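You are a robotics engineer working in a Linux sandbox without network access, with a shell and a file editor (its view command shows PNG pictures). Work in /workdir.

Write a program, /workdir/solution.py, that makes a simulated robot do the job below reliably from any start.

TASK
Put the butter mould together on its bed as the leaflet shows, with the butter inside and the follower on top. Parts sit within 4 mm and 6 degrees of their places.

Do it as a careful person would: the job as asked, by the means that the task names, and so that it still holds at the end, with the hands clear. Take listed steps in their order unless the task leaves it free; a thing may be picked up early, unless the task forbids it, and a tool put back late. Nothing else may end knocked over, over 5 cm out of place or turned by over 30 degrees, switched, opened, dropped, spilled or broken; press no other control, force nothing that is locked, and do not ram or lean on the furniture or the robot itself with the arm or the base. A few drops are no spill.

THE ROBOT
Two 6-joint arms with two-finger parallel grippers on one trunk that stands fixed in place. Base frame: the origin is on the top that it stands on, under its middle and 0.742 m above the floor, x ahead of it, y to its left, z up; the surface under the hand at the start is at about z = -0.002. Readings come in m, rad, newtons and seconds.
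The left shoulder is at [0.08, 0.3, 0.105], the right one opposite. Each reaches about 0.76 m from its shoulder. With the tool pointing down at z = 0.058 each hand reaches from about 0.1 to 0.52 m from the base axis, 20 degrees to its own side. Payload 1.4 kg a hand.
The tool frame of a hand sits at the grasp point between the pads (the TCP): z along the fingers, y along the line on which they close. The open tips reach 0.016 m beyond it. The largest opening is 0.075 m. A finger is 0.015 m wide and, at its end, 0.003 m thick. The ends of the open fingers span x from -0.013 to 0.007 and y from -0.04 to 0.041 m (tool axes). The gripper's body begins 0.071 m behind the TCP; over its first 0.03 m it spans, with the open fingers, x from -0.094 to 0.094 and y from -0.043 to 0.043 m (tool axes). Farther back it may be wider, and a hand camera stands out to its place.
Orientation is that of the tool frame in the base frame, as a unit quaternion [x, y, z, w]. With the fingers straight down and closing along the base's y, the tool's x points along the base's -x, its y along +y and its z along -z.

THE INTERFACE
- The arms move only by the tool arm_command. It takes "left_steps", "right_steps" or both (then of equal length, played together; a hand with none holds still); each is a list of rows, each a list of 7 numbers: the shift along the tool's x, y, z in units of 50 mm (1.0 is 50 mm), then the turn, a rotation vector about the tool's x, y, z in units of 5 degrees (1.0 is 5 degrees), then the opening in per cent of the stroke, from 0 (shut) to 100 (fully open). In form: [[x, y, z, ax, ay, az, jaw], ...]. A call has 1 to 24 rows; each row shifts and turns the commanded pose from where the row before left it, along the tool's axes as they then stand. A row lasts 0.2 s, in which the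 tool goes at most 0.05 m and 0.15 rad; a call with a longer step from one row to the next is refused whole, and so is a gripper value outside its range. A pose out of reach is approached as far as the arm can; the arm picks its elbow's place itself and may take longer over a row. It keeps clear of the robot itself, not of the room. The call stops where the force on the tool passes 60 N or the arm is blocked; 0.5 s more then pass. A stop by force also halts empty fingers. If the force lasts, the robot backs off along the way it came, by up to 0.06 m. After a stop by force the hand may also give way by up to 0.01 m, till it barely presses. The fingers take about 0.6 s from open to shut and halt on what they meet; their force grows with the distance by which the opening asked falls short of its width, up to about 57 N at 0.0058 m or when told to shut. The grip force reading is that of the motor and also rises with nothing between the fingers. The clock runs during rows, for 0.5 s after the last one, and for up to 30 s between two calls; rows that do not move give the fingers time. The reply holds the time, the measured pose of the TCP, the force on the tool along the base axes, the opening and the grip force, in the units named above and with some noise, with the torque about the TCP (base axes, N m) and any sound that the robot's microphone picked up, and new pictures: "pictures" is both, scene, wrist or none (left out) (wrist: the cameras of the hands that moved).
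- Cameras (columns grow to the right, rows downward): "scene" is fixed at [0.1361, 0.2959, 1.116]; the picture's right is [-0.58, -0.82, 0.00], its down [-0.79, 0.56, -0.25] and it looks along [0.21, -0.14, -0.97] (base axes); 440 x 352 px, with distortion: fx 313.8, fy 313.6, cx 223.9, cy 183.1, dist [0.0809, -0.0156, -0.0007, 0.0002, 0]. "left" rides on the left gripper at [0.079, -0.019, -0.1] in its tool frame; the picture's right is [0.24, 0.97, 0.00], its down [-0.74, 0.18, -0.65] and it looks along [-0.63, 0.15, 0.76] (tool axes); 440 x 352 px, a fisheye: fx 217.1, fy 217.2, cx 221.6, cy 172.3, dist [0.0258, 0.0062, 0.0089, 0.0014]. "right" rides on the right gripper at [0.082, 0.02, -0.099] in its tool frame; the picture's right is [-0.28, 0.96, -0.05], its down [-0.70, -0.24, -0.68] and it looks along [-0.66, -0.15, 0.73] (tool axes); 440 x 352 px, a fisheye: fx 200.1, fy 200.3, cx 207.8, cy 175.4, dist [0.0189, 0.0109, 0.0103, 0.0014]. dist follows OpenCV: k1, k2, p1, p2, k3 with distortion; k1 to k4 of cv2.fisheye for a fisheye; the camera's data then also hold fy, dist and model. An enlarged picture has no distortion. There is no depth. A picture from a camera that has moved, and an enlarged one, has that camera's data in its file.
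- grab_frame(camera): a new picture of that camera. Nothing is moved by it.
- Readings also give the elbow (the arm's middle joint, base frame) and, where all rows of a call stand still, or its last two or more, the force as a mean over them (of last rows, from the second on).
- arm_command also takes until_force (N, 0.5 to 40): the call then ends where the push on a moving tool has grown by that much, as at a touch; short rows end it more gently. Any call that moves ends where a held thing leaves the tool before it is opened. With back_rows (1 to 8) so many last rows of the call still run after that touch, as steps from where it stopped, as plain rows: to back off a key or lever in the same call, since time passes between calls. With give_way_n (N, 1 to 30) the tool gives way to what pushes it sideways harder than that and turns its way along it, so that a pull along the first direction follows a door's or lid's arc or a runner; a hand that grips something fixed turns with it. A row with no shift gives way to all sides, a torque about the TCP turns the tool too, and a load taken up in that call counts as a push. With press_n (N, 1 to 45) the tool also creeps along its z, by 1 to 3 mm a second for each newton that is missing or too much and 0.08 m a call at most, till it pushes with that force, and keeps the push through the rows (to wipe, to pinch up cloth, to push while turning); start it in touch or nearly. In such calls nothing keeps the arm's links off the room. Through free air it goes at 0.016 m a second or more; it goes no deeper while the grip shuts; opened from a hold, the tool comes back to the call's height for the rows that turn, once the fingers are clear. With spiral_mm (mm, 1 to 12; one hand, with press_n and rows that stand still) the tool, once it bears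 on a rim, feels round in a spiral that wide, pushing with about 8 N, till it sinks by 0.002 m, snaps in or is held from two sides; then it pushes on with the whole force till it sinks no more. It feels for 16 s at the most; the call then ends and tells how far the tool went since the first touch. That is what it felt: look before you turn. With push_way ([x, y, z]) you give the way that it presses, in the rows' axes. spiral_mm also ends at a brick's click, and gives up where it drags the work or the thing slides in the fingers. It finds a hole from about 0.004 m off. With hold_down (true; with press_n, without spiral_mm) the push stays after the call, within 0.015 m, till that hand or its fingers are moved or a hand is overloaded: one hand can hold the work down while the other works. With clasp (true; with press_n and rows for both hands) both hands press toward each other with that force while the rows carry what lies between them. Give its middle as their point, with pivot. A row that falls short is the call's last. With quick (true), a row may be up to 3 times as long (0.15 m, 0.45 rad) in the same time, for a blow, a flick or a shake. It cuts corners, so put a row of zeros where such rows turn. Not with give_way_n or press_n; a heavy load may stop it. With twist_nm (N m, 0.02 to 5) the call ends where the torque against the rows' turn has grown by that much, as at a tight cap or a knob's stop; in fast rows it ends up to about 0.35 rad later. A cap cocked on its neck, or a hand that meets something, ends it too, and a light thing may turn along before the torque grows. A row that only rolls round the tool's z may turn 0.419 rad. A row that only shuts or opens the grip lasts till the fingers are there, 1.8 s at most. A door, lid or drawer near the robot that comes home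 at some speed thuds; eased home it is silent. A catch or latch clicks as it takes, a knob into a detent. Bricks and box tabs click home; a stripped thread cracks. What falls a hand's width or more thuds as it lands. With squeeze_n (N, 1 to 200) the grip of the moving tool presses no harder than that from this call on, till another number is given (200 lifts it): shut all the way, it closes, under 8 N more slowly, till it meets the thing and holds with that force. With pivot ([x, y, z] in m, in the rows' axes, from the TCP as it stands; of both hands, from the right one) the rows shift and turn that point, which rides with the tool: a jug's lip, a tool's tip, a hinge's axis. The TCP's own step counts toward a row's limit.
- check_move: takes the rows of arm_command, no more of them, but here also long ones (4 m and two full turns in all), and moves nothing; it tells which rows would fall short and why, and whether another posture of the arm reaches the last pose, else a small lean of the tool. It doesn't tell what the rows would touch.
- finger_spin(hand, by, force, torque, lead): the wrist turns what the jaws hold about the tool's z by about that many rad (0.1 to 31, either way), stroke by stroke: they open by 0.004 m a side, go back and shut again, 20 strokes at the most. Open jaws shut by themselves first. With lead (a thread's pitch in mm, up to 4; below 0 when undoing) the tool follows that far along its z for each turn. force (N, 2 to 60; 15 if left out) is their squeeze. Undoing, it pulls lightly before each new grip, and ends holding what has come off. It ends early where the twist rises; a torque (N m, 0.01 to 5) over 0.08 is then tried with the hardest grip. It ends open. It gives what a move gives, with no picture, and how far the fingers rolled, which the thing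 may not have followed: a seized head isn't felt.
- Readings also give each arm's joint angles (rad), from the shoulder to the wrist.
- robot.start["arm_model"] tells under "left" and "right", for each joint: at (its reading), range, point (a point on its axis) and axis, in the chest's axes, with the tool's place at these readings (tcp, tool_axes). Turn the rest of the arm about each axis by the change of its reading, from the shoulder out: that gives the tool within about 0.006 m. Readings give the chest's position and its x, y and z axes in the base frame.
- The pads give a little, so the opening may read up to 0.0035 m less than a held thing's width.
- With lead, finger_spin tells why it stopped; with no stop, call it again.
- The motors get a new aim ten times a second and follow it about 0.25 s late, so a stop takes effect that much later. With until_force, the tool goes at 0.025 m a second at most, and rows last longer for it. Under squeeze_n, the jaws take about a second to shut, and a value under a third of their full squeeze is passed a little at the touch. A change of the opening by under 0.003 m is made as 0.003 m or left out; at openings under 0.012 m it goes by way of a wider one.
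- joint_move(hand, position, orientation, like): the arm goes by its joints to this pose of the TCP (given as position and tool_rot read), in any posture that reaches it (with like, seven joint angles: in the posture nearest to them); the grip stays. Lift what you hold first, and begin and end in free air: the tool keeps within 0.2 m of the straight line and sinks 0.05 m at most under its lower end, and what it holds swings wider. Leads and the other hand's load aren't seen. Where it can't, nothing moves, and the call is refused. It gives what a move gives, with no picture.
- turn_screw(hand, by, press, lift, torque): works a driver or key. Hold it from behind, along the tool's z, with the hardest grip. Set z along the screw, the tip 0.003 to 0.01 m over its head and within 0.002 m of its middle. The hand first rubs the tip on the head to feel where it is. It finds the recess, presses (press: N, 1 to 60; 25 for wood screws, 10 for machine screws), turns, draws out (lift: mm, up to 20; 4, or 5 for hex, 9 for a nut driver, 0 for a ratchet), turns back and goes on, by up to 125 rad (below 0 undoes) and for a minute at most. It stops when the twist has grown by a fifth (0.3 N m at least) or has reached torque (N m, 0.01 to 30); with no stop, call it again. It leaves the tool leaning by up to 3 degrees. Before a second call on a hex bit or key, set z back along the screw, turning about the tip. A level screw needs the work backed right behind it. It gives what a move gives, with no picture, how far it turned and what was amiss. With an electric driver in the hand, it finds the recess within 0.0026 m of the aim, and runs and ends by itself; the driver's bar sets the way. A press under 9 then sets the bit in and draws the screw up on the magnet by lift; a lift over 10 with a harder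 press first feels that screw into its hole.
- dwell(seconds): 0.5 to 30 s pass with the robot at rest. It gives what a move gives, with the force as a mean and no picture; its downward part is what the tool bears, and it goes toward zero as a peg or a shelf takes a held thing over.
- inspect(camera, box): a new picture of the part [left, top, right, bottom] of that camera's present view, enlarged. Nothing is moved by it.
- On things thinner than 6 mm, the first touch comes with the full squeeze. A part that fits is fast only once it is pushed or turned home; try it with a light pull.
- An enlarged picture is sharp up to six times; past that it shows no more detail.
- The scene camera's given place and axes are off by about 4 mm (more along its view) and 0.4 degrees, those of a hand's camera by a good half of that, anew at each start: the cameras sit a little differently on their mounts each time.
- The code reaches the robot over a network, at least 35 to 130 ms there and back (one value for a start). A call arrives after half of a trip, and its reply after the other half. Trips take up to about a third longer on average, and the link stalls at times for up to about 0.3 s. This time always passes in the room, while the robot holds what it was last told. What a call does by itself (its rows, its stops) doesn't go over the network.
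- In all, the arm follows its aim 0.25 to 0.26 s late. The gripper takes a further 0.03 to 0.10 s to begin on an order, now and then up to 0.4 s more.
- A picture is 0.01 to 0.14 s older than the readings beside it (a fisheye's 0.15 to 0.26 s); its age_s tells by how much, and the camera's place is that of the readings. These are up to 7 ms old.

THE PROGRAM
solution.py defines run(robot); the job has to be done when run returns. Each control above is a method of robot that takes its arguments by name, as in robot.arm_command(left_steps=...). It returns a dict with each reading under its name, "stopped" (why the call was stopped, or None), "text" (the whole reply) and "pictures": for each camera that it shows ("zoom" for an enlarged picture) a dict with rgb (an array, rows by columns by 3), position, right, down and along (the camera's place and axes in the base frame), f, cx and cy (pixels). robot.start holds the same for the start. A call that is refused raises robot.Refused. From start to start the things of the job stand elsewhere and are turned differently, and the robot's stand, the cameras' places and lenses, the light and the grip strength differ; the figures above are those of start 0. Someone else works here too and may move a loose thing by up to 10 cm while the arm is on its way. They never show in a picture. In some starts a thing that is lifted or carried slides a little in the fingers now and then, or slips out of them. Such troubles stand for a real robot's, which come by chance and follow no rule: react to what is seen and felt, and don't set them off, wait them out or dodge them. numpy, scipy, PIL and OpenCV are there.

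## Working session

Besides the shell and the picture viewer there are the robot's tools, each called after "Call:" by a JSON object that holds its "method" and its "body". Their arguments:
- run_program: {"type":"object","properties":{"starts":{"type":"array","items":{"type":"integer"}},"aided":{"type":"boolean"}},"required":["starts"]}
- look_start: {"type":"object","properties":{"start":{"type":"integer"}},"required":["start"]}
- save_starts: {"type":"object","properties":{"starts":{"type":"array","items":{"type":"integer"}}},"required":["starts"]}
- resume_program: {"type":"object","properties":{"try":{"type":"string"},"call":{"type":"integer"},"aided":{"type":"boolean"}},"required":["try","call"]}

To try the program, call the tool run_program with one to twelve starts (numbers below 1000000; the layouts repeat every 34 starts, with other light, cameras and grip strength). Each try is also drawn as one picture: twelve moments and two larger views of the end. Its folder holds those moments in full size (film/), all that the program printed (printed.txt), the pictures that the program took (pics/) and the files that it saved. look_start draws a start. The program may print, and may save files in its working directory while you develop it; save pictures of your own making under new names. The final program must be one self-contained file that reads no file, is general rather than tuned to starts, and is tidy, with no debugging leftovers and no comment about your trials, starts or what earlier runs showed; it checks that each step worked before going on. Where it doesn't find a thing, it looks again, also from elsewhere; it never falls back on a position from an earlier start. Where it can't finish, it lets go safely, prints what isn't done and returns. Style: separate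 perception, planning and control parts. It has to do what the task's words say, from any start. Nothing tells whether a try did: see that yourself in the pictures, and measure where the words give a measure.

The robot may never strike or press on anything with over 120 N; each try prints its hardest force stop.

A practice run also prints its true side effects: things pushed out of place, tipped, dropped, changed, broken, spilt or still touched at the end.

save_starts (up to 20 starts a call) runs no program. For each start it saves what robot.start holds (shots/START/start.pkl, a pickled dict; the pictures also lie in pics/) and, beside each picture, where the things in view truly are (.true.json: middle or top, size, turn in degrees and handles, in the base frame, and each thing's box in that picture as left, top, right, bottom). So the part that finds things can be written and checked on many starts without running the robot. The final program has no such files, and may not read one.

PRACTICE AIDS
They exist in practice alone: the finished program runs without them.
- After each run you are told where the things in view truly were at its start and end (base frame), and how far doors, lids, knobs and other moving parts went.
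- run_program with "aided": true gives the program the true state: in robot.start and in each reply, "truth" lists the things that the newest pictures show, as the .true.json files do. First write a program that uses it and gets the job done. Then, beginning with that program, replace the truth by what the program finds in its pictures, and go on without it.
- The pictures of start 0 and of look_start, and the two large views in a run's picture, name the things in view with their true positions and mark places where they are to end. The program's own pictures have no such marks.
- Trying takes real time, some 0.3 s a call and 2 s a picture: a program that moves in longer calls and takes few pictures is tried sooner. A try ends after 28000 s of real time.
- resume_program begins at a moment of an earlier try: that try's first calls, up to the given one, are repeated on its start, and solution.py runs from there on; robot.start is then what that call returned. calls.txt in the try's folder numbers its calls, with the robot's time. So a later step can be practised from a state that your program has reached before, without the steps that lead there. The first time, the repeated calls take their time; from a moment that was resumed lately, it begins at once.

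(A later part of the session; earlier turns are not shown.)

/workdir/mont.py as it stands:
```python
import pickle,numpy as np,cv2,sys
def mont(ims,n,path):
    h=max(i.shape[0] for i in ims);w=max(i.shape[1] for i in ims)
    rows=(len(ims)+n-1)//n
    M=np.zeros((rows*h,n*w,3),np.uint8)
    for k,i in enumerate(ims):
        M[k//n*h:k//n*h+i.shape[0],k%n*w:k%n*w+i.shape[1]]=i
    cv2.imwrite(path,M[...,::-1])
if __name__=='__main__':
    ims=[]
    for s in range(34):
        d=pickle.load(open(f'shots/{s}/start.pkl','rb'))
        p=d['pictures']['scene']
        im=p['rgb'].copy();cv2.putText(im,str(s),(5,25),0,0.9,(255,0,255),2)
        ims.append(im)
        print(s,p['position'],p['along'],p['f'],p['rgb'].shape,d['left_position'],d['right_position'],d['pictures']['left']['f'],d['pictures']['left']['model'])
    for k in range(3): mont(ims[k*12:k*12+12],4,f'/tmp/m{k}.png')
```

View /tmp/a.png

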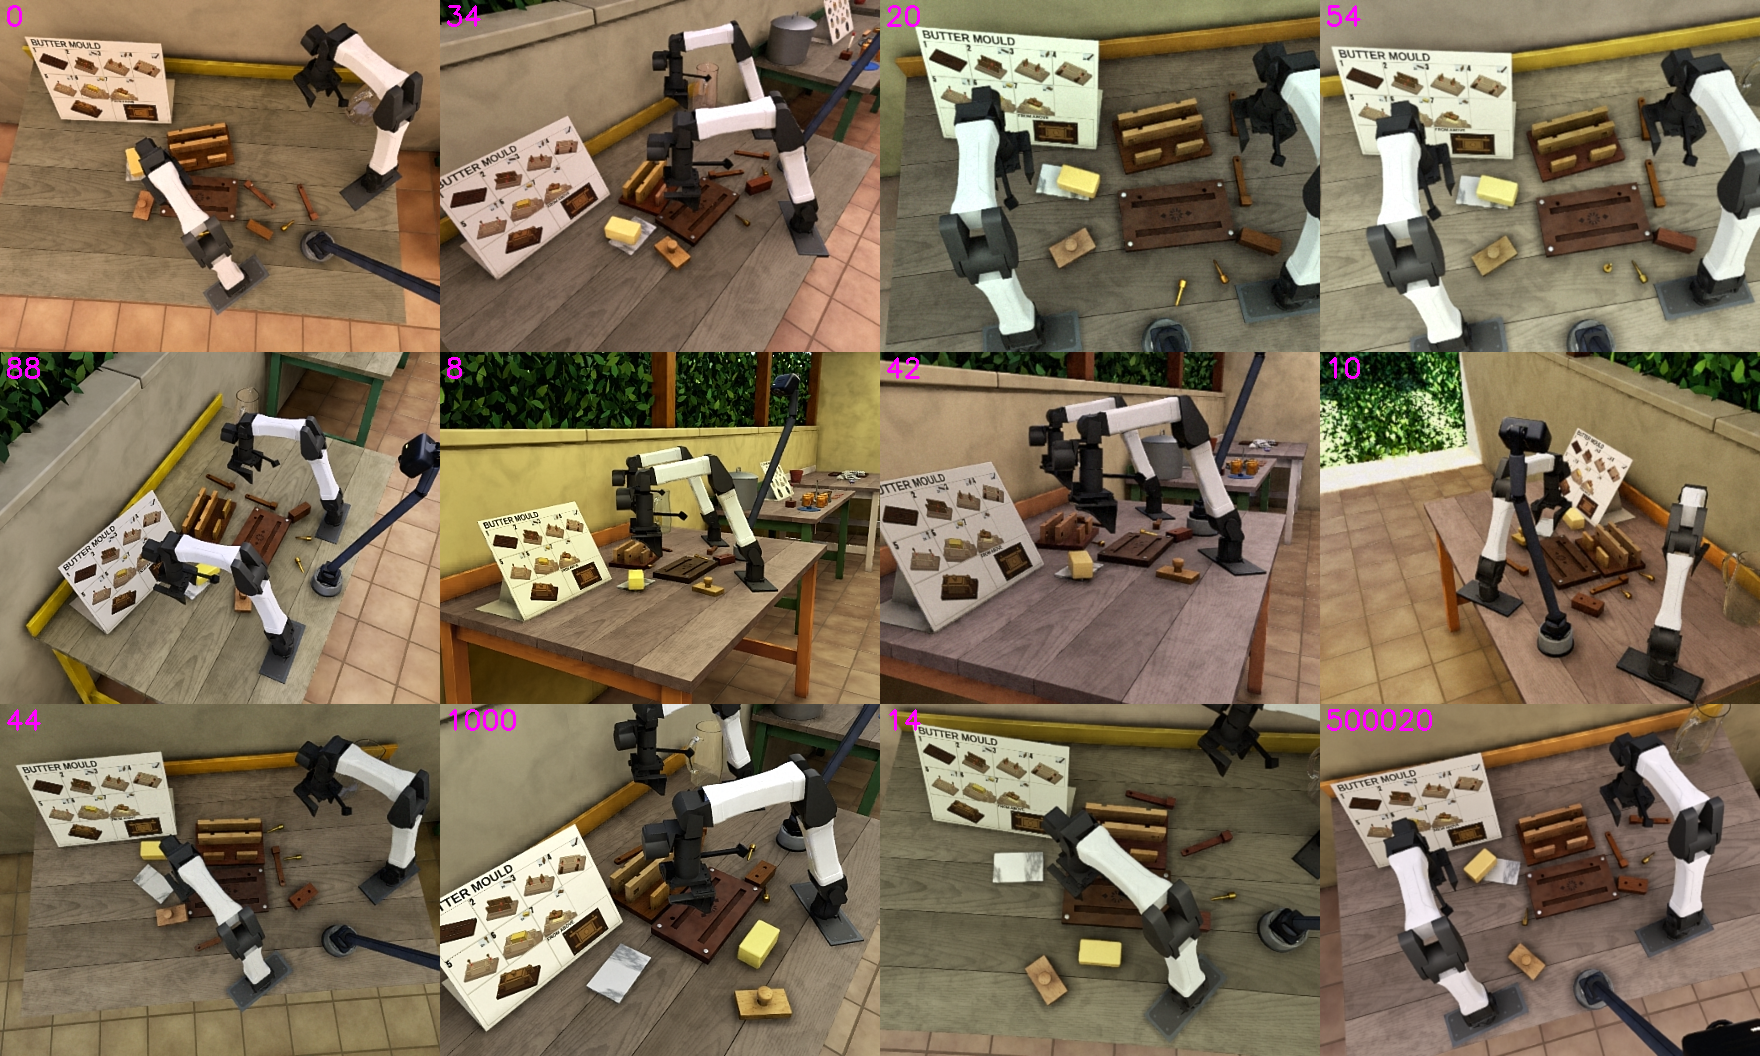

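```bash
mkdir -p /workdir/src /workdir/dev; cd /workdir
cat > src/a_head.py <<'E'
"""Assembles the butter mould: sides, ends, tie bars, pins, butter, follower.

The file has five parts: geometry and models, perception, planning, control, and the job itself.
Poses are 4x4 matrices, lengths are metres and angles radians unless a name says otherwise.
"""
import itertools

import cv2
import numpy as np
from scipy import ndimage
from scipy.spatial import ConvexHull
from scipy.spatial.transform import Rotation

cv2.setNumThreads(1)

MM = 0.001
DEG = np.pi / 180
UP = np.array([0.0, 0.0, 1.0])
HANDS = ("left", "right")


class Trouble(Exception):
    """A step did not work."""


# ======================================================================================
# Geometry
# ======================================================================================

def unit(v):
    v = np.asarray(v, float)
    return v / np.maximum(np.linalg.norm(v, axis=-1, keepdims=True), 1e-12)


def norm(v):
    return np.linalg.norm(v, axis=-1)


def wrap(angle):
    return (angle + np.pi) % (2 * np.pi) - np.pi


def pose(rotation=None, position=(0, 0, 0)):
    out = np.eye(4)
    if rotation is not None:
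        out[:3, :3] = rotation
    out[:3, 3] = position
    return out


def shift(x=0.0, y=0.0, z=0.0):
    return pose(None, (x, y, z))


def turn(x=0.0, y=0.0, z=0.0):
    return pose(cv2.Rodrigues(np.array([x, y, z], float))[0])


def inverse(t):
    out = np.zeros_like(t)
    back = np.swapaxes(t[..., :3, :3], -1, -2)
    out[..., :3, :3] = back
    out[..., :3, 3] = -np.einsum("...ij,...j->...i", back, t[..., :3, 3])
    out[..., 3, 3] = 1
    return out


def apply(t, points):
    return np.asarray(points, float) @ t[:3, :3].T + t[:3, 3]


def rotvec(rotation):
    return Rotation.from_matrix(rotation[..., :3, :3]).as_rotvec()


def nudged(t, twist):
    """The pose shifted by twist[:3] and turned by twist[3:] in its own axes."""
    return t @ shift(*twist[:3]) @ turn(*twist[3:])


def twist_between(a, b):
    """The twist for which nudged(a, twist) is b."""
    step = inverse(a) @ b
    return np.concatenate([step[..., :3, 3], rotvec(step)], axis=-1)


def blend(a, b, share):
    return nudged(a, twist_between(a, b) * share)


def heading(t):
    return np.arctan2(t[1, 0], t[0, 0])


def lean(t):
    """The angle between the pose's z axis and the vertical."""
    return np.arccos(np.clip(t[2, 2], -1, 1))


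def axis_turns(axis, angles):
    """Rotation matrices about the x (0), y (1) or z (2) axis."""
    i, j = (axis + 1) % 3, (axis + 2) % 3
    out = np.zeros(np.shape(angles) + (3, 3))
    out[..., axis, axis] = 1
    out[..., i, i] = out[..., j, j] = np.cos(angles)
    out[..., j, i] = np.sin(angles)
    out[..., i, j] = -np.sin(angles)
    return out


class Kinematics:
    """One arm. Its joints are swing, shoulder, elbow, wrist pitch, wrist yaw and roll."""

    SHOULDER_OUT, SHOULDER_HEIGHT = 0.02, 0.105
    UPPER, FORE, FORE_BEND, WRIST = 0.264, 0.25224, 0.24017, 0.074
    TOOL = np.array([0.0441, 0.0, 0.16625])
    LOW = np.array([-2.58, -1.535, 0.30, -1.535, -1.535, -2.059])
    HIGH = np.array([2.58, 2.059, 3.05, 1.535, 1.535, 2.059])

    def __init__(self, hand):
        self.side = 1 if hand == "left" else -1
        self.foot = np.array([0.06, 0.3 * self.side, 0.0])

    def chain(self, q):
        """Shoulder, elbow, wrist pitch and wrist yaw points, and the tool pose."""
        q = np.asarray(q, float)
        out = np.stack([np.cos(q[..., 0]), np.sin(q[..., 0]), 0 * q[..., 0]], -1)
        points = [self.foot + self.SHOULDER_OUT * out + self.SHOULDER_HEIGHT * UP]
        pitch = q[..., 1] + q[..., 2] + q[..., 3]
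        links = ((self.UPPER, q[..., 1]), (self.FORE, q[..., 1] + q[..., 2] - self.FORE_BEND), (self.WRIST, pitch))
        for length, angle in links:
            points.append(points[-1] + length * (np.sin(angle)[..., None] * out + np.cos(angle)[..., None] * UP))
        tool = np.zeros(q.shape[:-1] + (4, 4))
        tool[..., :3, :3] = (axis_turns(2, q[..., 0]) @ axis_turns(1, pitch)
                             @ axis_turns(0, q[..., 4]) @ axis_turns(2, q[..., 5]))
        tool[..., :3, 3] = points[-1] + tool[..., :3, :3] @ self.TOOL
        tool[..., 3, 3] = 1
        return np.stack(points, -2), tool

    def forward(self, q):
        return self.chain(q)[1]

    def solve(self, tool):
        """Joint angles for tool poses; margin() tells whether the arm can take them."""
        wrist = tool[..., :3, 3] - tool[..., :3, :3] @ self.TOOL - self.foot
        swing = np.arctan2(wrist[..., 1], wrist[..., 0])
        r = axis_turns(2, -swing) @ tool[..., :3, :3]
        pitch = np.arctan2(r[..., 0, 2], r[..., 2, 2]) % (2 * np.pi)
        yaw = -np.arcsin(np.clip(r[..., 1, 2], -1, 1))
        roll = np.arctan2(r[..., 1, 0], r[..., 1, 1])
        out = norm(wrist[..., :2]) - self.SHOULDER_OUT - self.WRIST * np.sin(pitch)
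        up = wrist[..., 2] - self.SHOULDER_HEIGHT - self.WRIST * np.cos(pitch)
        cosine = (out ** 2 + up ** 2 - self.UPPER ** 2 - self.FORE ** 2) / (2 * self.UPPER * self.FORE)
        bend = np.arccos(np.clip(cosine, -1, 1)) - np.maximum(cosine - 1, 0)
        shoulder = np.arctan2(out, up) - np.arctan2(self.FORE * np.sin(bend), self.UPPER + self.FORE * np.cos(bend))
        elbow = bend + self.FORE_BEND
        return np.stack([swing, shoulder, elbow, pitch - shoulder - elbow, yaw, roll], -1)

    def margin(self, q):
        """The angle left to the nearest joint limit; negative where out of reach."""
        return np.minimum(q - self.LOW, self.HIGH - q).min(-1)
E
cat > dev/basic.py <<'E'
import pickle, time
class Arm0:
    def __init__(s,robot,hand):
        s.robot=robot;s.hand=hand;s.kin=Kinematics(hand);s.note(robot.start);s.jaw=100
    def note(s,r):
        s.r=r;s.read=pose(Rotation.from_quat(r[s.hand+'_tool_rot']).as_matrix(),r[s.hand+'_position'])
    def follow(s,poses,**k):
        rows=[];a=s.read
        for p in poses:
            t=twist_between(a,p);a=p
            rows.append([*(t[:3]/0.05),*(t[3:]/(5*DEG)),s.jaw])
        for i in range(0,len(rows),24):
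            r=s.robot.arm_command(**{s.hand+'_steps':[[float(x) for x in w] for w in rows[i:i+24]]},**k);s.note(r)
            if r['stopped']: print('STOP',r['stopped']);break
        return r
    def line(s,T,v=0.03,w=0.12,rest=1,**k):
        t=twist_between(s.read,T);n=int(max(norm(t[:3])/v,norm(t[3:])/w))+1
        return s.follow([blend(s.read,T,(i+1)/n) for i in range(n)]+[T]*rest,**k)
    def joints(s,q,rest=1):
        q0=s.kin.solve(s.read);P=s.kin.forward(np.linspace(q0,q,41));t=twist_between(P[:-1],P[1:])
        n=int(40*max(norm(t[:,:3]).max()/0.04,norm(t[:,3:]).max()/0.13))+1
        P=list(s.kin.forward(np.linspace(q0,q,n+1))[1:])
        return s.follow(P+[P[-1]]*rest)
def looking(p,az,tilt,roll=0):
    return shift(*p)@turn(z=az)@turn(y=np.pi-tilt)@turn(z=roll)
def scene_box(pic,p,half):
    d=np.array(p)-pic['position'];x,y,z=d@pic['right'],d@pic['down'],d@pic['along']
    r2=(x*x+y*y)/z/z;k=1+pic['dist'][0]*r2
    u,v=pic['cx']+pic['f']*x/z*k,pic['cy']+pic['f']*y/z*k;h=half*pic['f']/z
    return [int(max(0,u-h)),int(max(0,v-h*.8)),int(min(440,u+h)),int(min(352,v+h*.8))]
E
cat > dev/e1.py <<'E'
def run(robot):
    L=Arm0(robot,'left');R=Arm0(robot,'right');log=[]
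    sc=robot.start['pictures']['scene']
    def shot(tag,arm=None,cam=None,box=None):
        r=robot.inspect(camera=cam,box=box) if box else robot.grab_frame(camera=cam)
        log.append(dict(tag=tag,cam=cam,pic=list(r['pictures'].values())[0],read=arm.read if arm else None,q=arm.r[arm.hand+'_joint angles'] if arm else None,width=arm.r[arm.hand+'_grip_width'] if arm else None))
    L.joints([0.3,-0.3,1.5,1.3,0,0]);R.joints([-0.3,-0.3,1.5,1.3,0,0])
    for a in (L,R): print(a.kin.solve(a.read),a.r[a.hand+'_joint angles'])
    B=np.array([0.29,-0.09,0.015])
    shot('bed',cam='scene',box=scene_box(sc,B,0.19))
    for dy in(-.09,.09): shot('bed',cam='scene',box=scene_box(sc,B+[0,dy,0],0.12))
    shot('holder',cam='scene',box=scene_box(sc,[0.51,-0.093,0.03],0.15))
    rng=np.random.default_rng(0)
    for a in (R,L):
        n=0
        while n<22:
            p=B+[rng.uniform(-.08,.1),rng.uniform(-.1,.1),rng.uniform(.07,.16)]
            d=p-a.kin.foot;az=np.arctan2(d[1],d[0])
            T=looking(p,az+rng.uniform(-1.7,1.7),rng.uniform(-.5,.5))
            q=a.kin.solve(T)
            c=apply(T,[.079,0,-.1]);look=T[:3,:3]@[-.4,0,.9]
            if a.kin.margin(q)<0.08 or unit(B-c)@unit(look)<0.88 or c[2]<0.15: continue
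            n+=1
            a.joints(q,rest=2)
            print(a.hand,np.round(twist_between(T,a.read)*1000,1),np.round(a.kin.solve(a.read),3),a.r[a.hand+'_joint angles'])
            shot('cal',a,a.hand)
            if n%4==0: shot('calz',a,a.hand,[110,30,330,206])
        a.joints([0.3*a.kin.side,-0.3,1.5,1.3,0,0])
    pickle.dump((log,robot.start),open('log.pkl','wb'))
E
cat src/a_head.py dev/basic.py dev/e1.py > solution.py
```

```text
(no output)
```

Call:
{"method": "run_program", "body": {"starts": [20,54], "aided": true}}

```text
start 20: the program ran to its end; ended at 156 s after 107 calls; force stops 0; side effects: none; picture: runs/007_start20/film.png
truly, at the start (base frame, m): long mould side middle [0.516, -0.093, 0.035], turned -85.0 degrees; short mould end middle [0.449, -0.042, 0.031], turned 96.0 degrees; tie bar middle [0.357, -0.274, 0.008], turned -95.0 degrees; brass pin middle [0.103, -0.056, 0.003], turned 52.0 degrees; long mould side middle [0.567, -0.089, 0.035], turned -85.0 degrees; short mould end middle [0.458, -0.154, 0.031], turned 95.0 degrees; tie bar middle [0.556, -0.31, 0.008], turned -101.0 degrees; brass pin middle [0.138, -0.162, 0.003], turned -76.0 degrees; butter pat middle [0.411, 0.145, 0.028], turned 64.0 degrees; knobbed follower middle [0.247, 0.182, 0.023], turned -69.0 degrees; marble slab middle [0.425, 0.18, 0.0], turned -108.0 degrees; pin holder middle [0.191, -0.267, 0.018], turned -119.0 degrees; butter mould leaflet middle [0.65, 0.266, 0.128], turned -104.0 degrees; board holder middle [0.51, -0.093, 0.005], turned -85.0 degrees; buttermilk jug middle [0.577, -0.635, 0.101], turned 96.0 degrees
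truly, at the end (base frame, m): long mould side middle [0.516, -0.093, 0.035], turned -85.0 degrees; short mould end middle [0.449, -0.042, 0.031], turned 96.0 degrees; tie bar middle [0.357, -0.274, 0.008], turned -95.0 degrees; brass pin middle [0.103, -0.056, 0.003], turned 52.0 degrees; long mould side middle [0.567, -0.089, 0.035], turned -85.0 degrees; short mould end middle [0.458, -0.154, 0.031], turned 95.0 degrees; tie bar middle [0.556, -0.31, 0.008], turned -101.0 degrees; brass pin middle [0.138, -0.162, 0.003], turned -76.0 degrees; butter pat middle [0.411, 0.145, 0.028], turned 64.0 degrees; knobbed follower middle [0.247, 0.182, 0.023], turned -69.0 degrees; pin holder middle [0.191, -0.267, 0.018], turned -119.0 degrees; marble slab middle [0.425, 0.18, 0.0], turned -108.0 degrees; butter mould leaflet middle [0.65, 0.266, 0.128], turned -104.0 degrees; buttermilk jug middle [0.577, -0.635, 0.101], turned 96.0 degrees; board holder middle [0.51, -0.093, 0.005], turned -85.0 degrees
.0, 0.871, 1.407, 1.635, 0.269]
left [ 1.8  0.   2.2  6.8  9.  -8.5] [-0.83   0.41   1.344  1.251  0.343  1.156] [0.829, 0.41, 0.0, 1.344, 1.251, 1.227, -1.157]
left [ -1.7   1.9  -0.6   6.1 -10.8   2.4] [-1.03   0.563  0.894  1.344  0.095  0.247] [1.03, 0.559, 0.0, 0.901, 1.339, 1.477, -0.246]
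left [-0.3 -2.  -1.7 -3.1 -1.4 -7.5] [-1.204  0.612  1.138  1.392 -0.065  1.516] [1.204, 0.611, 0.0, 1.138, 1.391, 1.635, -1.517]
left [ 1.6 -1.3  1.3 -0.1  7.3 15. ] [-1.201  0.631  0.899  1.23  -0.094 -0.215] [1.201, 0.63, 0.0, 0.902, 1.229, 1.667, 0.215]
left [-1.  -4.4  1.6 -3.5 -4.7 -1.1] [-0.979  0.507  1.245  1.33  -0.041 -0.554] [0.979, 0.506, 0.0, 1.244, 1.33, 1.611, 0.553]
left [  3.1   2.8   0.    0.9   6.1 -15.5] [-1.002  0.427  1.303  1.314  0.039  0.357] [1.002, 0.426, 0.0, 1.304, 1.314, 1.531, -0.358]
left [ 2.  -5.  -4.9 12.3 -2.6 10.5] [-0.932  0.659  1.044  1.206 -0.055 -0.267] [0.932, 0.658, 0.0, 1.047, 1.204, 1.627, 0.267]
left [-4.3 -0.4  4.2  0.9 -4.6 -2.2] [-1.138  0.433  1.209  1.332 -0.093 -0.507] [1.138, 0.431, 0.0, 1.21, 1.33, 1.663, 0.506]
left [ 1.3 -4.1 -2.2 -6.3  2.3 -5.8] [-1.017  0.505  1.238  1.303  0.228  1.188] [1.018, 0.504, 0.0, 1.241, 1.302, 1.344, -1.189]
left [ 0.7 -0.8 -1.9  9.4 -0.  13.3] [-0.98   0.928  0.561  1.435 -0.123 -0.528] [0.981, 0.93, 0.0, 0.555, 1.438, 1.695, 0.529]
left [ -3.6  -3.1   4.7 -12.3   0.   -8.4] [-1.087  0.504  1.215  1.391 -0.25  -1.405] [1.087, 0.504, 0.0, 1.215, 1.393, 1.82, 1.405]
left [-0.5 -2.1 -2.2 -7.6 -5.9 -9. ] [-1.176  0.591  1.267  1.44  -0.199  0.86 ] [1.176, 0.59, 0.0, 1.269, 1.438, 1.77, -0.86]
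left [ 3.4  0.   2.8 -3.2 19.   8.6] [-1.167  0.358  1.484  1.034 -0.075 -0.248] [1.168, 0.358, 0.0, 1.482, 1.035, 1.648, 0.248]
left [ 1.6  0.1 -3.  10.1 -3.1  5.5] [-0.901  0.472  1.244  1.42   0.069 -1.499] [0.902, 0.471, 0.0, 1.244, 1.419, 1.503, 1.499]
left [ -2.    0.4   1.9   6.3   7.2 -13.2] [-1.     0.42   1.397  1.235 -0.011 -0.2  ] [1.0, 0.419, 0.0, 1.398, 1.234, 1.581, 0.201]
left [-0.9 -1.4  0.4 -0.1 -0.7  7. ] [-0.909  0.326  1.436  1.245  0.249  1.074] [0.909, 0.325, 0.0, 1.438, 1.243, 1.323, -1.073]
left [-1.1  2.3 -2.1  3.9  0.  -1.4] [-0.965  0.852  0.632  1.413 -0.246 -0.784] [0.965, 0.848, 0.0, 0.639, 1.408, 1.815, 0.782]
left [ 0.3  1.9  4.2 -9.1  8.8 -7.6] [-1.086  0.635  0.847  1.292  0.071  0.197] [1.086, 0.63, 0.0, 0.853, 1.288, 1.499, -0.197]
left [-0.6 -1.7 -0.6  8.7 -0.5 17.2] [-0.808  0.481  1.109  1.208  0.013  0.029] [0.808, 0.48, 0.0, 1.108, 1.21, 1.559, -0.028]

start 54: the program ran to its end; ended at 163 s after 107 calls; force stops 0; side effects: none; picture: runs/007_start54/film.png
truly, at the start (base frame, m): long mould side middle [0.516, -0.093, 0.035], turned -85.0 degrees; short mould end middle [0.449, -0.042, 0.031], turned 96.0 degrees; tie bar middle [0.357, -0.274, 0.008], turned -95.0 degrees; brass pin middle [0.159, -0.087, 0.027], turned 120.0 degrees; long mould side middle [0.567, -0.089, 0.035], turned -85.0 degrees; short mould end middle [0.458, -0.154, 0.031], turned 95.0 degrees; tie bar middle [0.556, -0.31, 0.008], turned -101.0 degrees; brass pin middle [0.138, -0.162, 0.003], turned -76.0 degrees; butter pat middle [0.411, 0.145, 0.028], turned 64.0 degrees; knobbed follower middle [0.247, 0.182, 0.023], turned -69.0 degrees; marble slab middle [0.425, 0.18, 0.0], turned -108.0 degrees; pin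 holder middle [0.191, -0.267, 0.018], turned -119.0 degrees; butter mould leaflet middle [0.65, 0.266, 0.128], turned -104.0 degrees; board holder middle [0.51, -0.093, 0.005], turned -85.0 degrees; buttermilk jug middle [0.577, -0.635, 0.101], turned 96.0 degrees
truly, at the end (base frame, m): long mould side middle [0.516, -0.093, 0.035], turned -85.0 degrees; short mould end middle [0.449, -0.042, 0.031], turned 96.0 degrees; tie bar middle [0.357, -0.274, 0.008], turned -95.0 degrees; brass pin middle [0.159, -0.087, 0.027], turned 120.0 degrees; long mould side middle [0.567, -0.089, 0.035], turned -85.0 degrees; short mould end middle [0.458, -0.154, 0.031], turned 95.0 degrees; tie bar middle [0.556, -0.31, 0.008], turned -101.0 degrees; brass pin middle [0.138, -0.162, 0.003], turned -76.0 degrees; butter pat middle [0.411, 0.145, 0.028], turned 64.0 degrees; knobbed follower middle [0.247, 0.182, 0.023], turned -69.0 degrees; pin holder middle [0.191, -0.267, 0.018], turned -119.0 degrees; marble slab middle [0.425, 0.18, 0.0], turned -108.0 degrees; butter mould leaflet middle [0.65, 0.266, 0.128], turned -104.0 degrees; buttermilk jug middle [0.577, -0.635, 0.101], turned 96.0 degrees; board holder middle [0.51, -0.093, 0.005], turned -85.0 degrees
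 0.873, 1.407, 1.641, 0.272]
left [ 0.8 -0.8  2.9  3.2  4.  -6.1] [-0.832  0.403  1.356  1.24   0.346  1.155] [0.831, 0.403, 0.0, 1.356, 1.239, 1.223, -1.155]
left [  0.1   0.9  -3.3   8.2 -12.    4.9] [-1.03   0.549  0.907  1.343  0.097  0.249] [1.03, 0.55, 0.0, 0.908, 1.344, 1.473, -0.25]
left [  0.3   1.2  -1.7  -5.6   2.1 -15.8] [-1.204  0.627  1.114  1.398 -0.068  1.508] [1.203, 0.625, 0.0, 1.117, 1.396, 1.639, -1.508]
left [ 3.2 -0.5  2.8  2.8 17.5 15.3] [-1.198  0.635  0.899  1.235 -0.088 -0.213] [1.199, 0.634, 0.0, 0.901, 1.234, 1.66, 0.213]
left [-1.4 -1.2  1.2 -4.  -6.7 -3. ] [-0.972  0.499  1.255  1.326 -0.042 -0.549] [0.972, 0.499, 0.0, 1.255, 1.326, 1.613, 0.548]
left [ 1.4  1.1  0.4  3.1  2.1 -8.5] [-1.007  0.427  1.303  1.311  0.042  0.359] [1.007, 0.426, 0.0, 1.304, 1.311, 1.529, -0.358]
left [ 0.9 -2.1 -4.6 12.5 -8.8 12.3] [-0.926  0.653  1.055  1.195 -0.055 -0.259] [0.927, 0.651, 0.0, 1.058, 1.194, 1.627, 0.26]
left [-3.4 -1.9  4.9 -0.3  6.3 -7.2] [-1.139  0.443  1.197  1.343 -0.089 -0.514] [1.14, 0.442, 0.0, 1.199, 1.342, 1.66, 0.513]
left [ 0.1 -3.  -3.7 -5.   9.5 -3.2] [-1.02   0.515  1.216  1.318  0.221  1.188] [1.021, 0.515, 0.0, 1.216, 1.318, 1.351, -1.187]
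left [ 0.6 -2.1  1.6  8.8  0.1  9. ] [-0.981  0.932  0.567  1.425 -0.123 -0.533] [0.981, 0.932, 0.0, 0.569, 1.424, 1.695, 0.534]
left [-1.5 -1.4  1.4 -8.7  2.6 -8.9] [-1.091  0.492  1.223  1.393 -0.247 -1.409] [1.093, 0.49, 0.0, 1.225, 1.391, 1.817, 1.408]
left [  0.9  -0.   -3.7 -11.4  -3.5  -9.4] [-1.173  0.594  1.257  1.446 -0.204  0.863] [1.173, 0.592, 0.0, 1.258, 1.445, 1.775, -0.864]
left [ 1.9 -0.1  3.7 -3.  14.3  9.4] [-1.166  0.36   1.483  1.028 -0.076 -0.246] [1.166, 0.361, 0.0, 1.482, 1.028, 1.648, 0.246]
left [ 1.1  1.2 -1.9  8.4  2.6  3.5] [-0.898  0.468  1.255  1.415  0.074 -1.497] [0.899, 0.469, 0.0, 1.253, 1.415, 1.497, 1.497]
left [ -0.3   0.    1.    2.5  13.3 -11.2] [-1.004  0.42   1.395  1.244 -0.013 -0.201] [1.004, 0.421, 0.0, 1.395, 1.244, 1.585, 0.201]
left [-0.8  0.   0.5 -8.3  1.1  8.1] [-0.909  0.324  1.439  1.237  0.244  1.073] [0.909, 0.326, 0.0, 1.436, 1.239, 1.326, -1.073]
left [-2.5  1.7 -2.7  8.3  1.7 -0.1] [-0.963  0.862  0.609  1.423 -0.241 -0.78 ] [0.963, 0.862, 0.0, 0.611, 1.422, 1.812, 0.78]
left [ 0.9 -0.2  4.2 -6.4  9.2 -8.2] [-1.089  0.629  0.857  1.288  0.072  0.194] [1.089, 0.628, 0.0, 0.859, 1.288, 1.497, -0.194]
left [ 0.5 -2.3 -0.4  8.5  5.7 12.7] [-0.81   0.483  1.107  1.214  0.012  0.024] [0.81, 0.48, 0.0, 1.11, 1.211, 1.56, -0.023]
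```

```bash
cd /workdir; python3 -c "
from mont import *
log,st=pickle.load(open('runs/007_start20/log.pkl','rb'))
ims=[l['pic']['rgb'] for l in log]
mont(ims[:4]+ims[4:9]+ims[33:36],4,'/tmp/a.png')
"
```

```text
(no output)
```

View /tmp/a.png

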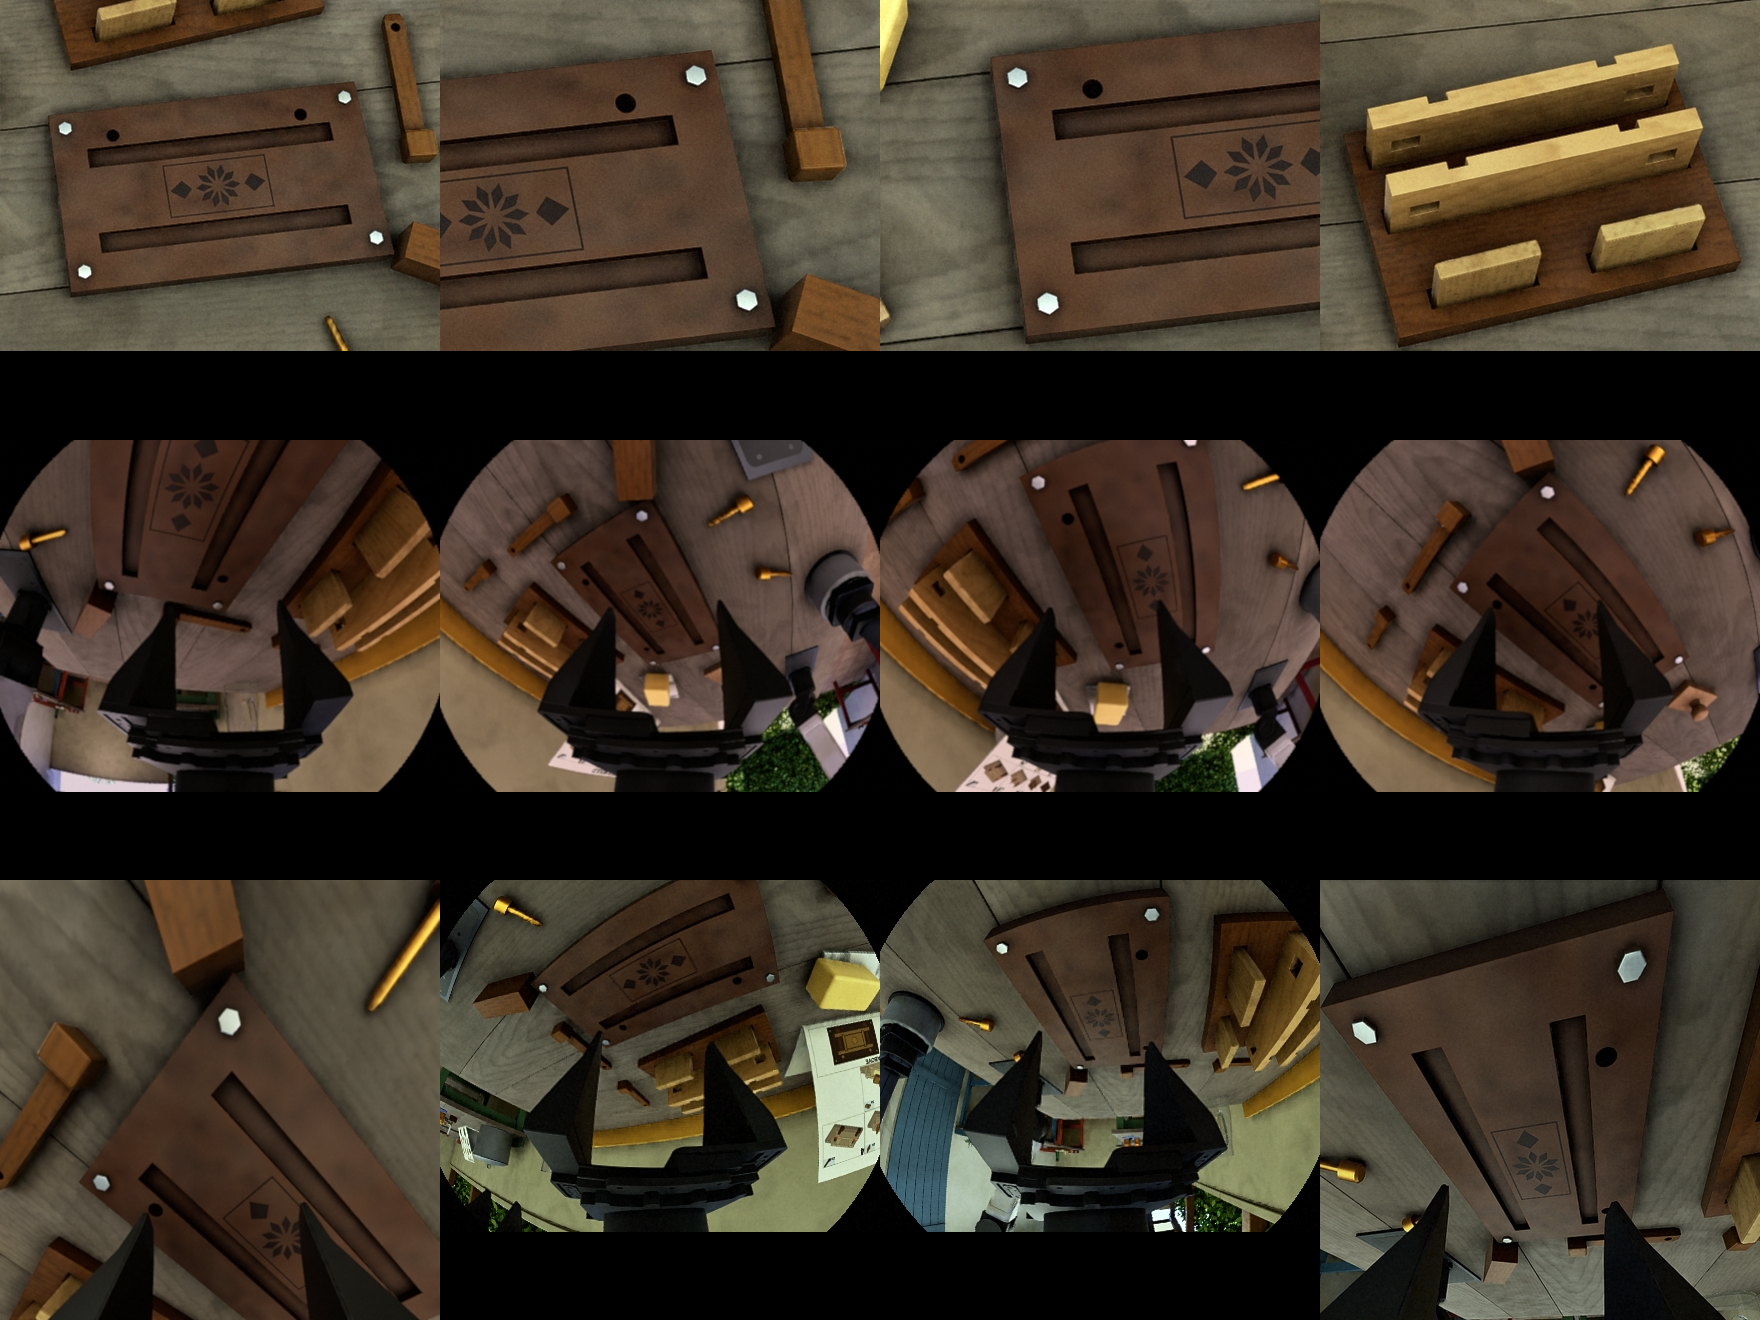

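```bash
cd /workdir; cat > dev/rect.py <<'E'
import sys;sys.path.insert(0,'/workdir')
exec(open('/workdir/src/a_head.py').read())
from mont import mont
import pickle,json
def proj(p,P):
    d=P-np.array(p['position']);x,y,z=d@np.array(p['right']),d@np.array(p['down']),d@np.array(p['along'])
    return np.stack([p['cx']+p['f']*x/z,p['cy']+p['f']*y/z],-1)-0.5
def rect(p,T,xr,yr,res,s=1.0,grid=10):
    xs=np.arange(xr[0],xr[1],res);ys=np.arange(yr[1],yr[0],-res)
    X,Y=np.meshgrid(xs,ys);P=apply(T,np.stack([X,Y,0*X],-1)*MM*s)
    uv=proj(p,P).astype(np.float32)
    im=cv2.remap(p['rgb'],uv[...,0],uv[...,1],cv2.INTER_CUBIC)
    im=np.clip(im*1.5,0,255).astype(np.uint8)
    for x in range(int(np.ceil(xr[0]/grid))*grid,xr[1],grid):
        for y in range(int(np.ceil(yr[0]/grid))*grid,yr[1],grid):
            cv2.circle(im,(int(round((x-xr[0])/res)),int(round((yr[1]-y)/res))),2 if x%50==0 and y%50==0 else 1,(0,255,255),-1)
        if x%(2*grid)==0: cv2.putText(im,str(x),(int((x-xr[0])/res)-8,10),0,0.35,(0,255,0),1)
    for y in range(int(np.ceil(yr[0]/grid))*grid,yr[1],grid): cv2.putText(im,str(y),(0,int((yr[1]-y)/res)+3),0,0.35,(0,255,0),1)
    return im
def load(f):
    p=json.load(open(f+'.json'));p['rgb']=cv2.imread(f+'.png')[...,::-1].copy();return p
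if __name__=='__main__':
    s=1.019;zt=-0.004
    log,st=pickle.load(open('runs/007_start20/log.pkl','rb'))
    a=rect(log[0]['pic'],shift(0.297,-0.085,zt+0.02)@turn(z=-91*DEG),(-160,160),(-100,100),0.4,s)
    b=rect(log[3]['pic'],shift(0.51,-0.093,0.068)@turn(z=-85*DEG),(-160,160),(-100,100),0.4,s)
    c=rect(log[3]['pic'],shift(0.51,-0.093,0.014)@turn(z=-85*DEG),(-160,160),(-100,100),0.4,s)
    d=rect(log[3]['pic'],shift(0.516,-0.093,0.001)@turn(z=-85*DEG)@shift(y=-0.008)@turn(x=np.pi/2),(-160,160),(-20,90),0.4,s)
    mont([a,b,c,d],2,'/tmp/a.png')
E
python3 dev/rect.py
```

```text
(no output)
```

View /tmp/a.png

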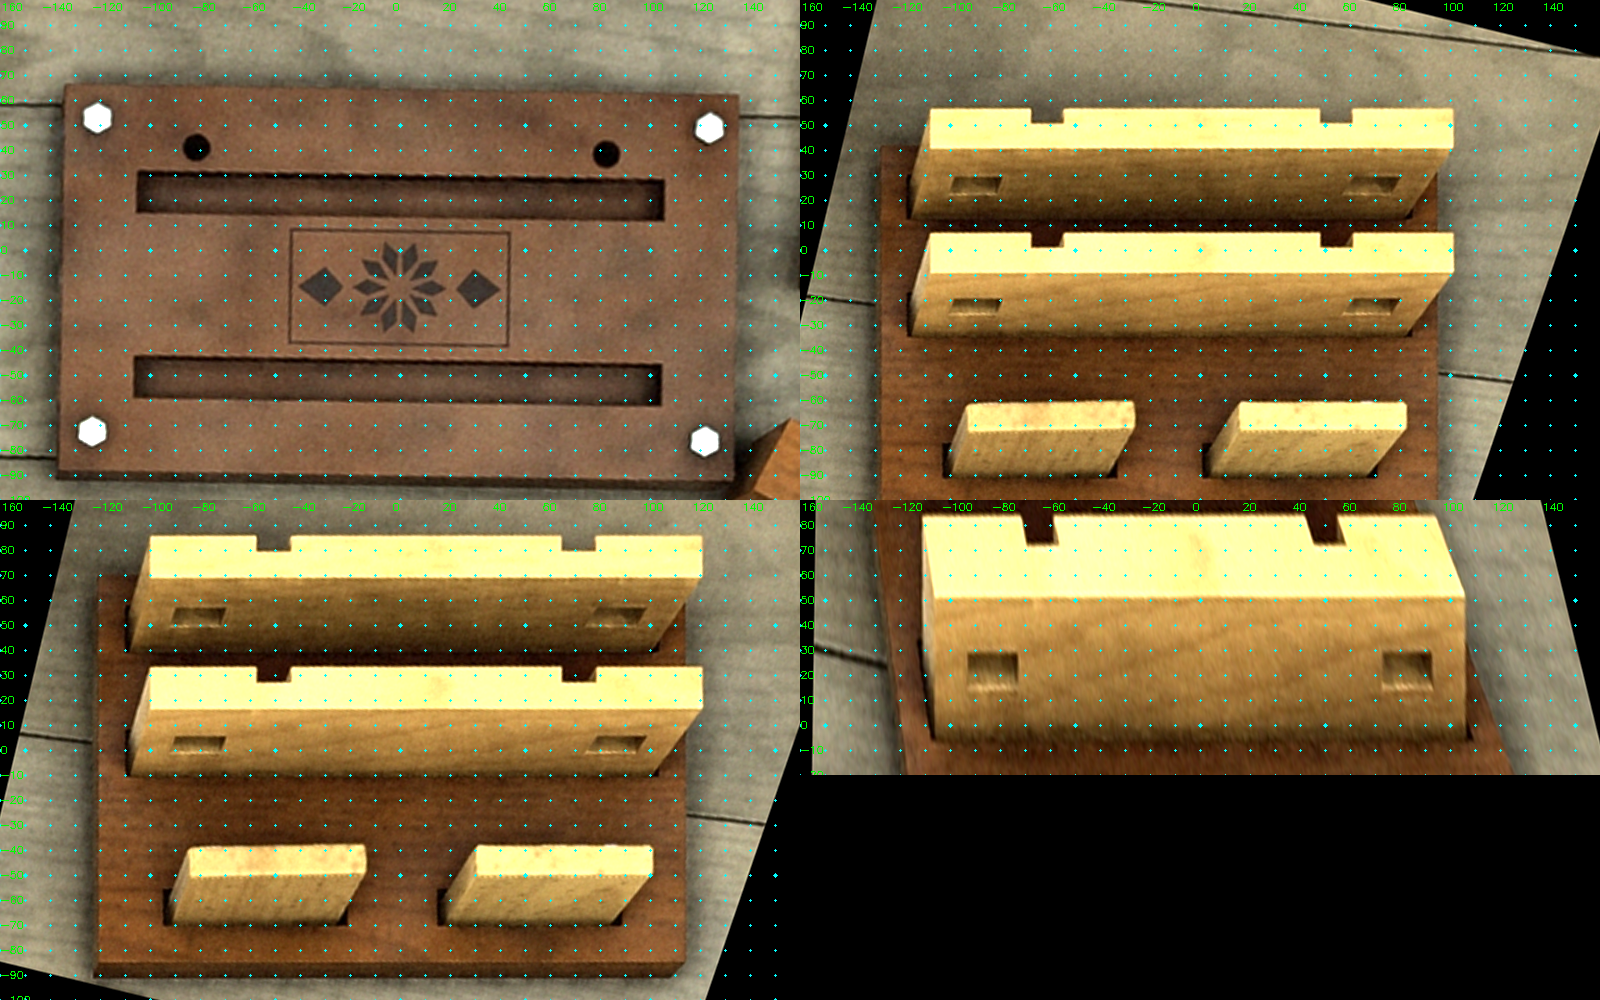

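```bash
cd /workdir; cat >> dev/basic.py <<'E'
def wrist_box(arm,pic0,read0,p,half):
    M=inverse(read0)@pose(np.stack([pic0['right'],pic0['down'],pic0['along']],1),pic0['position'])
    c=apply(inverse(arm.read@M),p);th=np.arctan2(norm(c[:2]),c[2]);uv=pic0['f']*th*unit(c[:2])+[pic0['cx'],pic0['cy']]
    h=half/norm(c)*pic0['f']
    return [int(max(0,uv[0]-h)),int(max(0,uv[1]-h)),int(min(440,uv[0]+h)),int(min(352,uv[1]+h))]
E
cat > dev/e2.py <<'E'
def run(robot):
    L=Arm0(robot,'left');R=Arm0(robot,'right');log=[]
    r0={a.hand:a.read for a in (L,R)}
    sc=robot.start['pictures']['scene']
    def shot(tag,arm=None,cam=None,box=None):
        r=robot.inspect(camera=cam,box=box) if box else robot.grab_frame(camera=cam)
        log.append(dict(tag=tag,cam=cam,pic=list(r['pictures'].values())[0],read=arm.read if arm else None,q=arm.r[arm.hand+'_joint angles'] if arm else None,width=arm.r[arm.hand+'_grip_width'] if arm else None))
    L.joints([0.3,-0.3,1.5,1.3,0,0]);R.joints([-0.3,-0.3,1.5,1.3,0,0])
    for roll,jaw in ((0,100),(np.pi/2,100),(-np.pi/2,0),(0,0)):
        R.jaw=jaw
        R.joints([1.25,-0.75,2.3,0.1,0,roll],rest=3)
        shot('grip',R,'scene',scene_box(sc,apply(R.read,[0,0,-0.11]),0.17))
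        shot('grip',R,'scene',scene_box(sc,apply(R.read,[0,0,-0.04]),0.08))
        shot('gripw',R,'right')
    shot('arm',R,'scene')
    R.jaw=100
    R.joints([-0.3,-0.3,1.5,1.3,0,0])
    shot('mast',R,'scene',scene_box(sc,[0.03,-0.15,0],0.25))
    rng=np.random.default_rng(1)
    for a,name,B,half,N in ((R,'bar',[.357,-.274,.008],.08,6),(R,'pin',[.138,-.162,.003],.045,4),(R,'holder',[.51,-.093,.04],.11,6),(R,'block',[.191,-.267,.018],.07,1),(L,'holder',[.51,-.093,.04],.11,4),(L,'follower',[.247,.182,.023],.07,5),(L,'butter',[.411,.145,.028],.08,4)):
        n=0;B=np.array(B)
        while n<N:
            p=B+[rng.uniform(-.15,.1),rng.uniform(-.15,.15),rng.uniform(.07,.10)]
            d=p-a.kin.foot;az=np.arctan2(d[1],d[0])
            T=shift(*p)@turn(z=az)@turn(y=np.pi-rng.uniform(0,.7))@turn(z=rng.uniform(-1.9,1.9))
            q=a.kin.solve(T)
            c=apply(T,[.079,0,-.1]);look=T[:3,:3]@[-.5,0,.866]
            if a.kin.margin(q)<0.08 or unit(B-c)@unit(look)<0.96 or c[2]<0.13 or norm(d[:2])<0.19 or p[0]<0.1: continue
            n+=1
            a.joints(q,rest=2)
            shot(name,a,a.hand)
            shot(name+'z',a,a.hand,wrist_box(a,robot.start['pictures'][a.hand],r0[a.hand],B,half))
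        a.joints([0.3*a.kin.side,-0.3,1.5,1.3,0,0])
    R.joints([-0.3,0.2,1.5,1.3,0,0],rest=2)
    shot('jug',R,'right');shot('jug',R,'right',wrist_box(R,robot.start['pictures']['right'],r0['right'],[.577,-.635,.1],0.15))
    pickle.dump((log,robot.start),open('log.pkl','wb'))
E
cat src/a_head.py dev/basic.py dev/e2.py > solution.py
```

```text
(no output)
```

Call:
{"method": "run_program", "body": {"starts": [20], "aided": true}}

```text
start 20: the program ran to its end; ended at 160 s after 124 calls; force stops 0; side effects: none; picture: runs/008_start20/film.png
truly, at the start (base frame, m): long mould side middle [0.516, -0.093, 0.035], turned -85.0 degrees; short mould end middle [0.449, -0.042, 0.031], turned 96.0 degrees; tie bar middle [0.357, -0.274, 0.008], turned -95.0 degrees; brass pin middle [0.103, -0.056, 0.003], turned 52.0 degrees; long mould side middle [0.567, -0.089, 0.035], turned -85.0 degrees; short mould end middle [0.458, -0.154, 0.031], turned 95.0 degrees; tie bar middle [0.556, -0.31, 0.008], turned -101.0 degrees; brass pin middle [0.138, -0.162, 0.003], turned -76.0 degrees; butter pat middle [0.411, 0.145, 0.028], turned 64.0 degrees; knobbed follower middle [0.247, 0.182, 0.023], turned -69.0 degrees; marble slab middle [0.425, 0.18, 0.0], turned -108.0 degrees; pin holder middle [0.191, -0.267, 0.018], turned -119.0 degrees; butter mould leaflet middle [0.65, 0.266, 0.128], turned -104.0 degrees; board holder middle [0.51, -0.093, 0.005], turned -85.0 degrees; buttermilk jug middle [0.577, -0.635, 0.101], turned 96.0 degrees
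truly, at the end (base frame, m): long mould side middle [0.516, -0.093, 0.035], turned -85.0 degrees; short mould end middle [0.449, -0.042, 0.031], turned 96.0 degrees; tie bar middle [0.357, -0.274, 0.008], turned -95.0 degrees; brass pin middle [0.103, -0.056, 0.003], turned 52.0 degrees; long mould side middle [0.567, -0.089, 0.035], turned -85.0 degrees; short mould end middle [0.458, -0.154, 0.031], turned 95.0 degrees; tie bar middle [0.556, -0.31, 0.008], turned -101.0 degrees; brass pin middle [0.138, -0.162, 0.003], turned -76.0 degrees; butter pat middle [0.411, 0.145, 0.028], turned 64.0 degrees; knobbed follower middle [0.247, 0.182, 0.023], turned -69.0 degrees; pin holder middle [0.191, -0.267, 0.018], turned -119.0 degrees; buttermilk jug middle [0.577, -0.635, 0.101], turned 96.0 degrees; board holder middle [0.51, -0.093, 0.005], turned -85.0 degrees; marble slab middle [0.425, 0.18, 0.0], turned -108.0 degrees; butter mould leaflet middle [0.65, 0.266, 0.128], turned -104.0 degrees
```

```bash
cd /workdir; python3 -c "
from mont import *
log,st=pickle.load(open('runs/008_start20/log.pkl','rb'))
ims=[l['pic']['rgb'][:352] for l in log if l['tag'] in ('grip','arm','mast','jug')]
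mont(ims,4,'/tmp/a.png')
ims=[cv2.resize(l['pic']['rgb'],(300,300),interpolation=cv2.INTER_AREA) for l in log if l['tag'].endswith('z')]
mont(ims,6,'/tmp/b.png')
"
```

```text
(no output)
```

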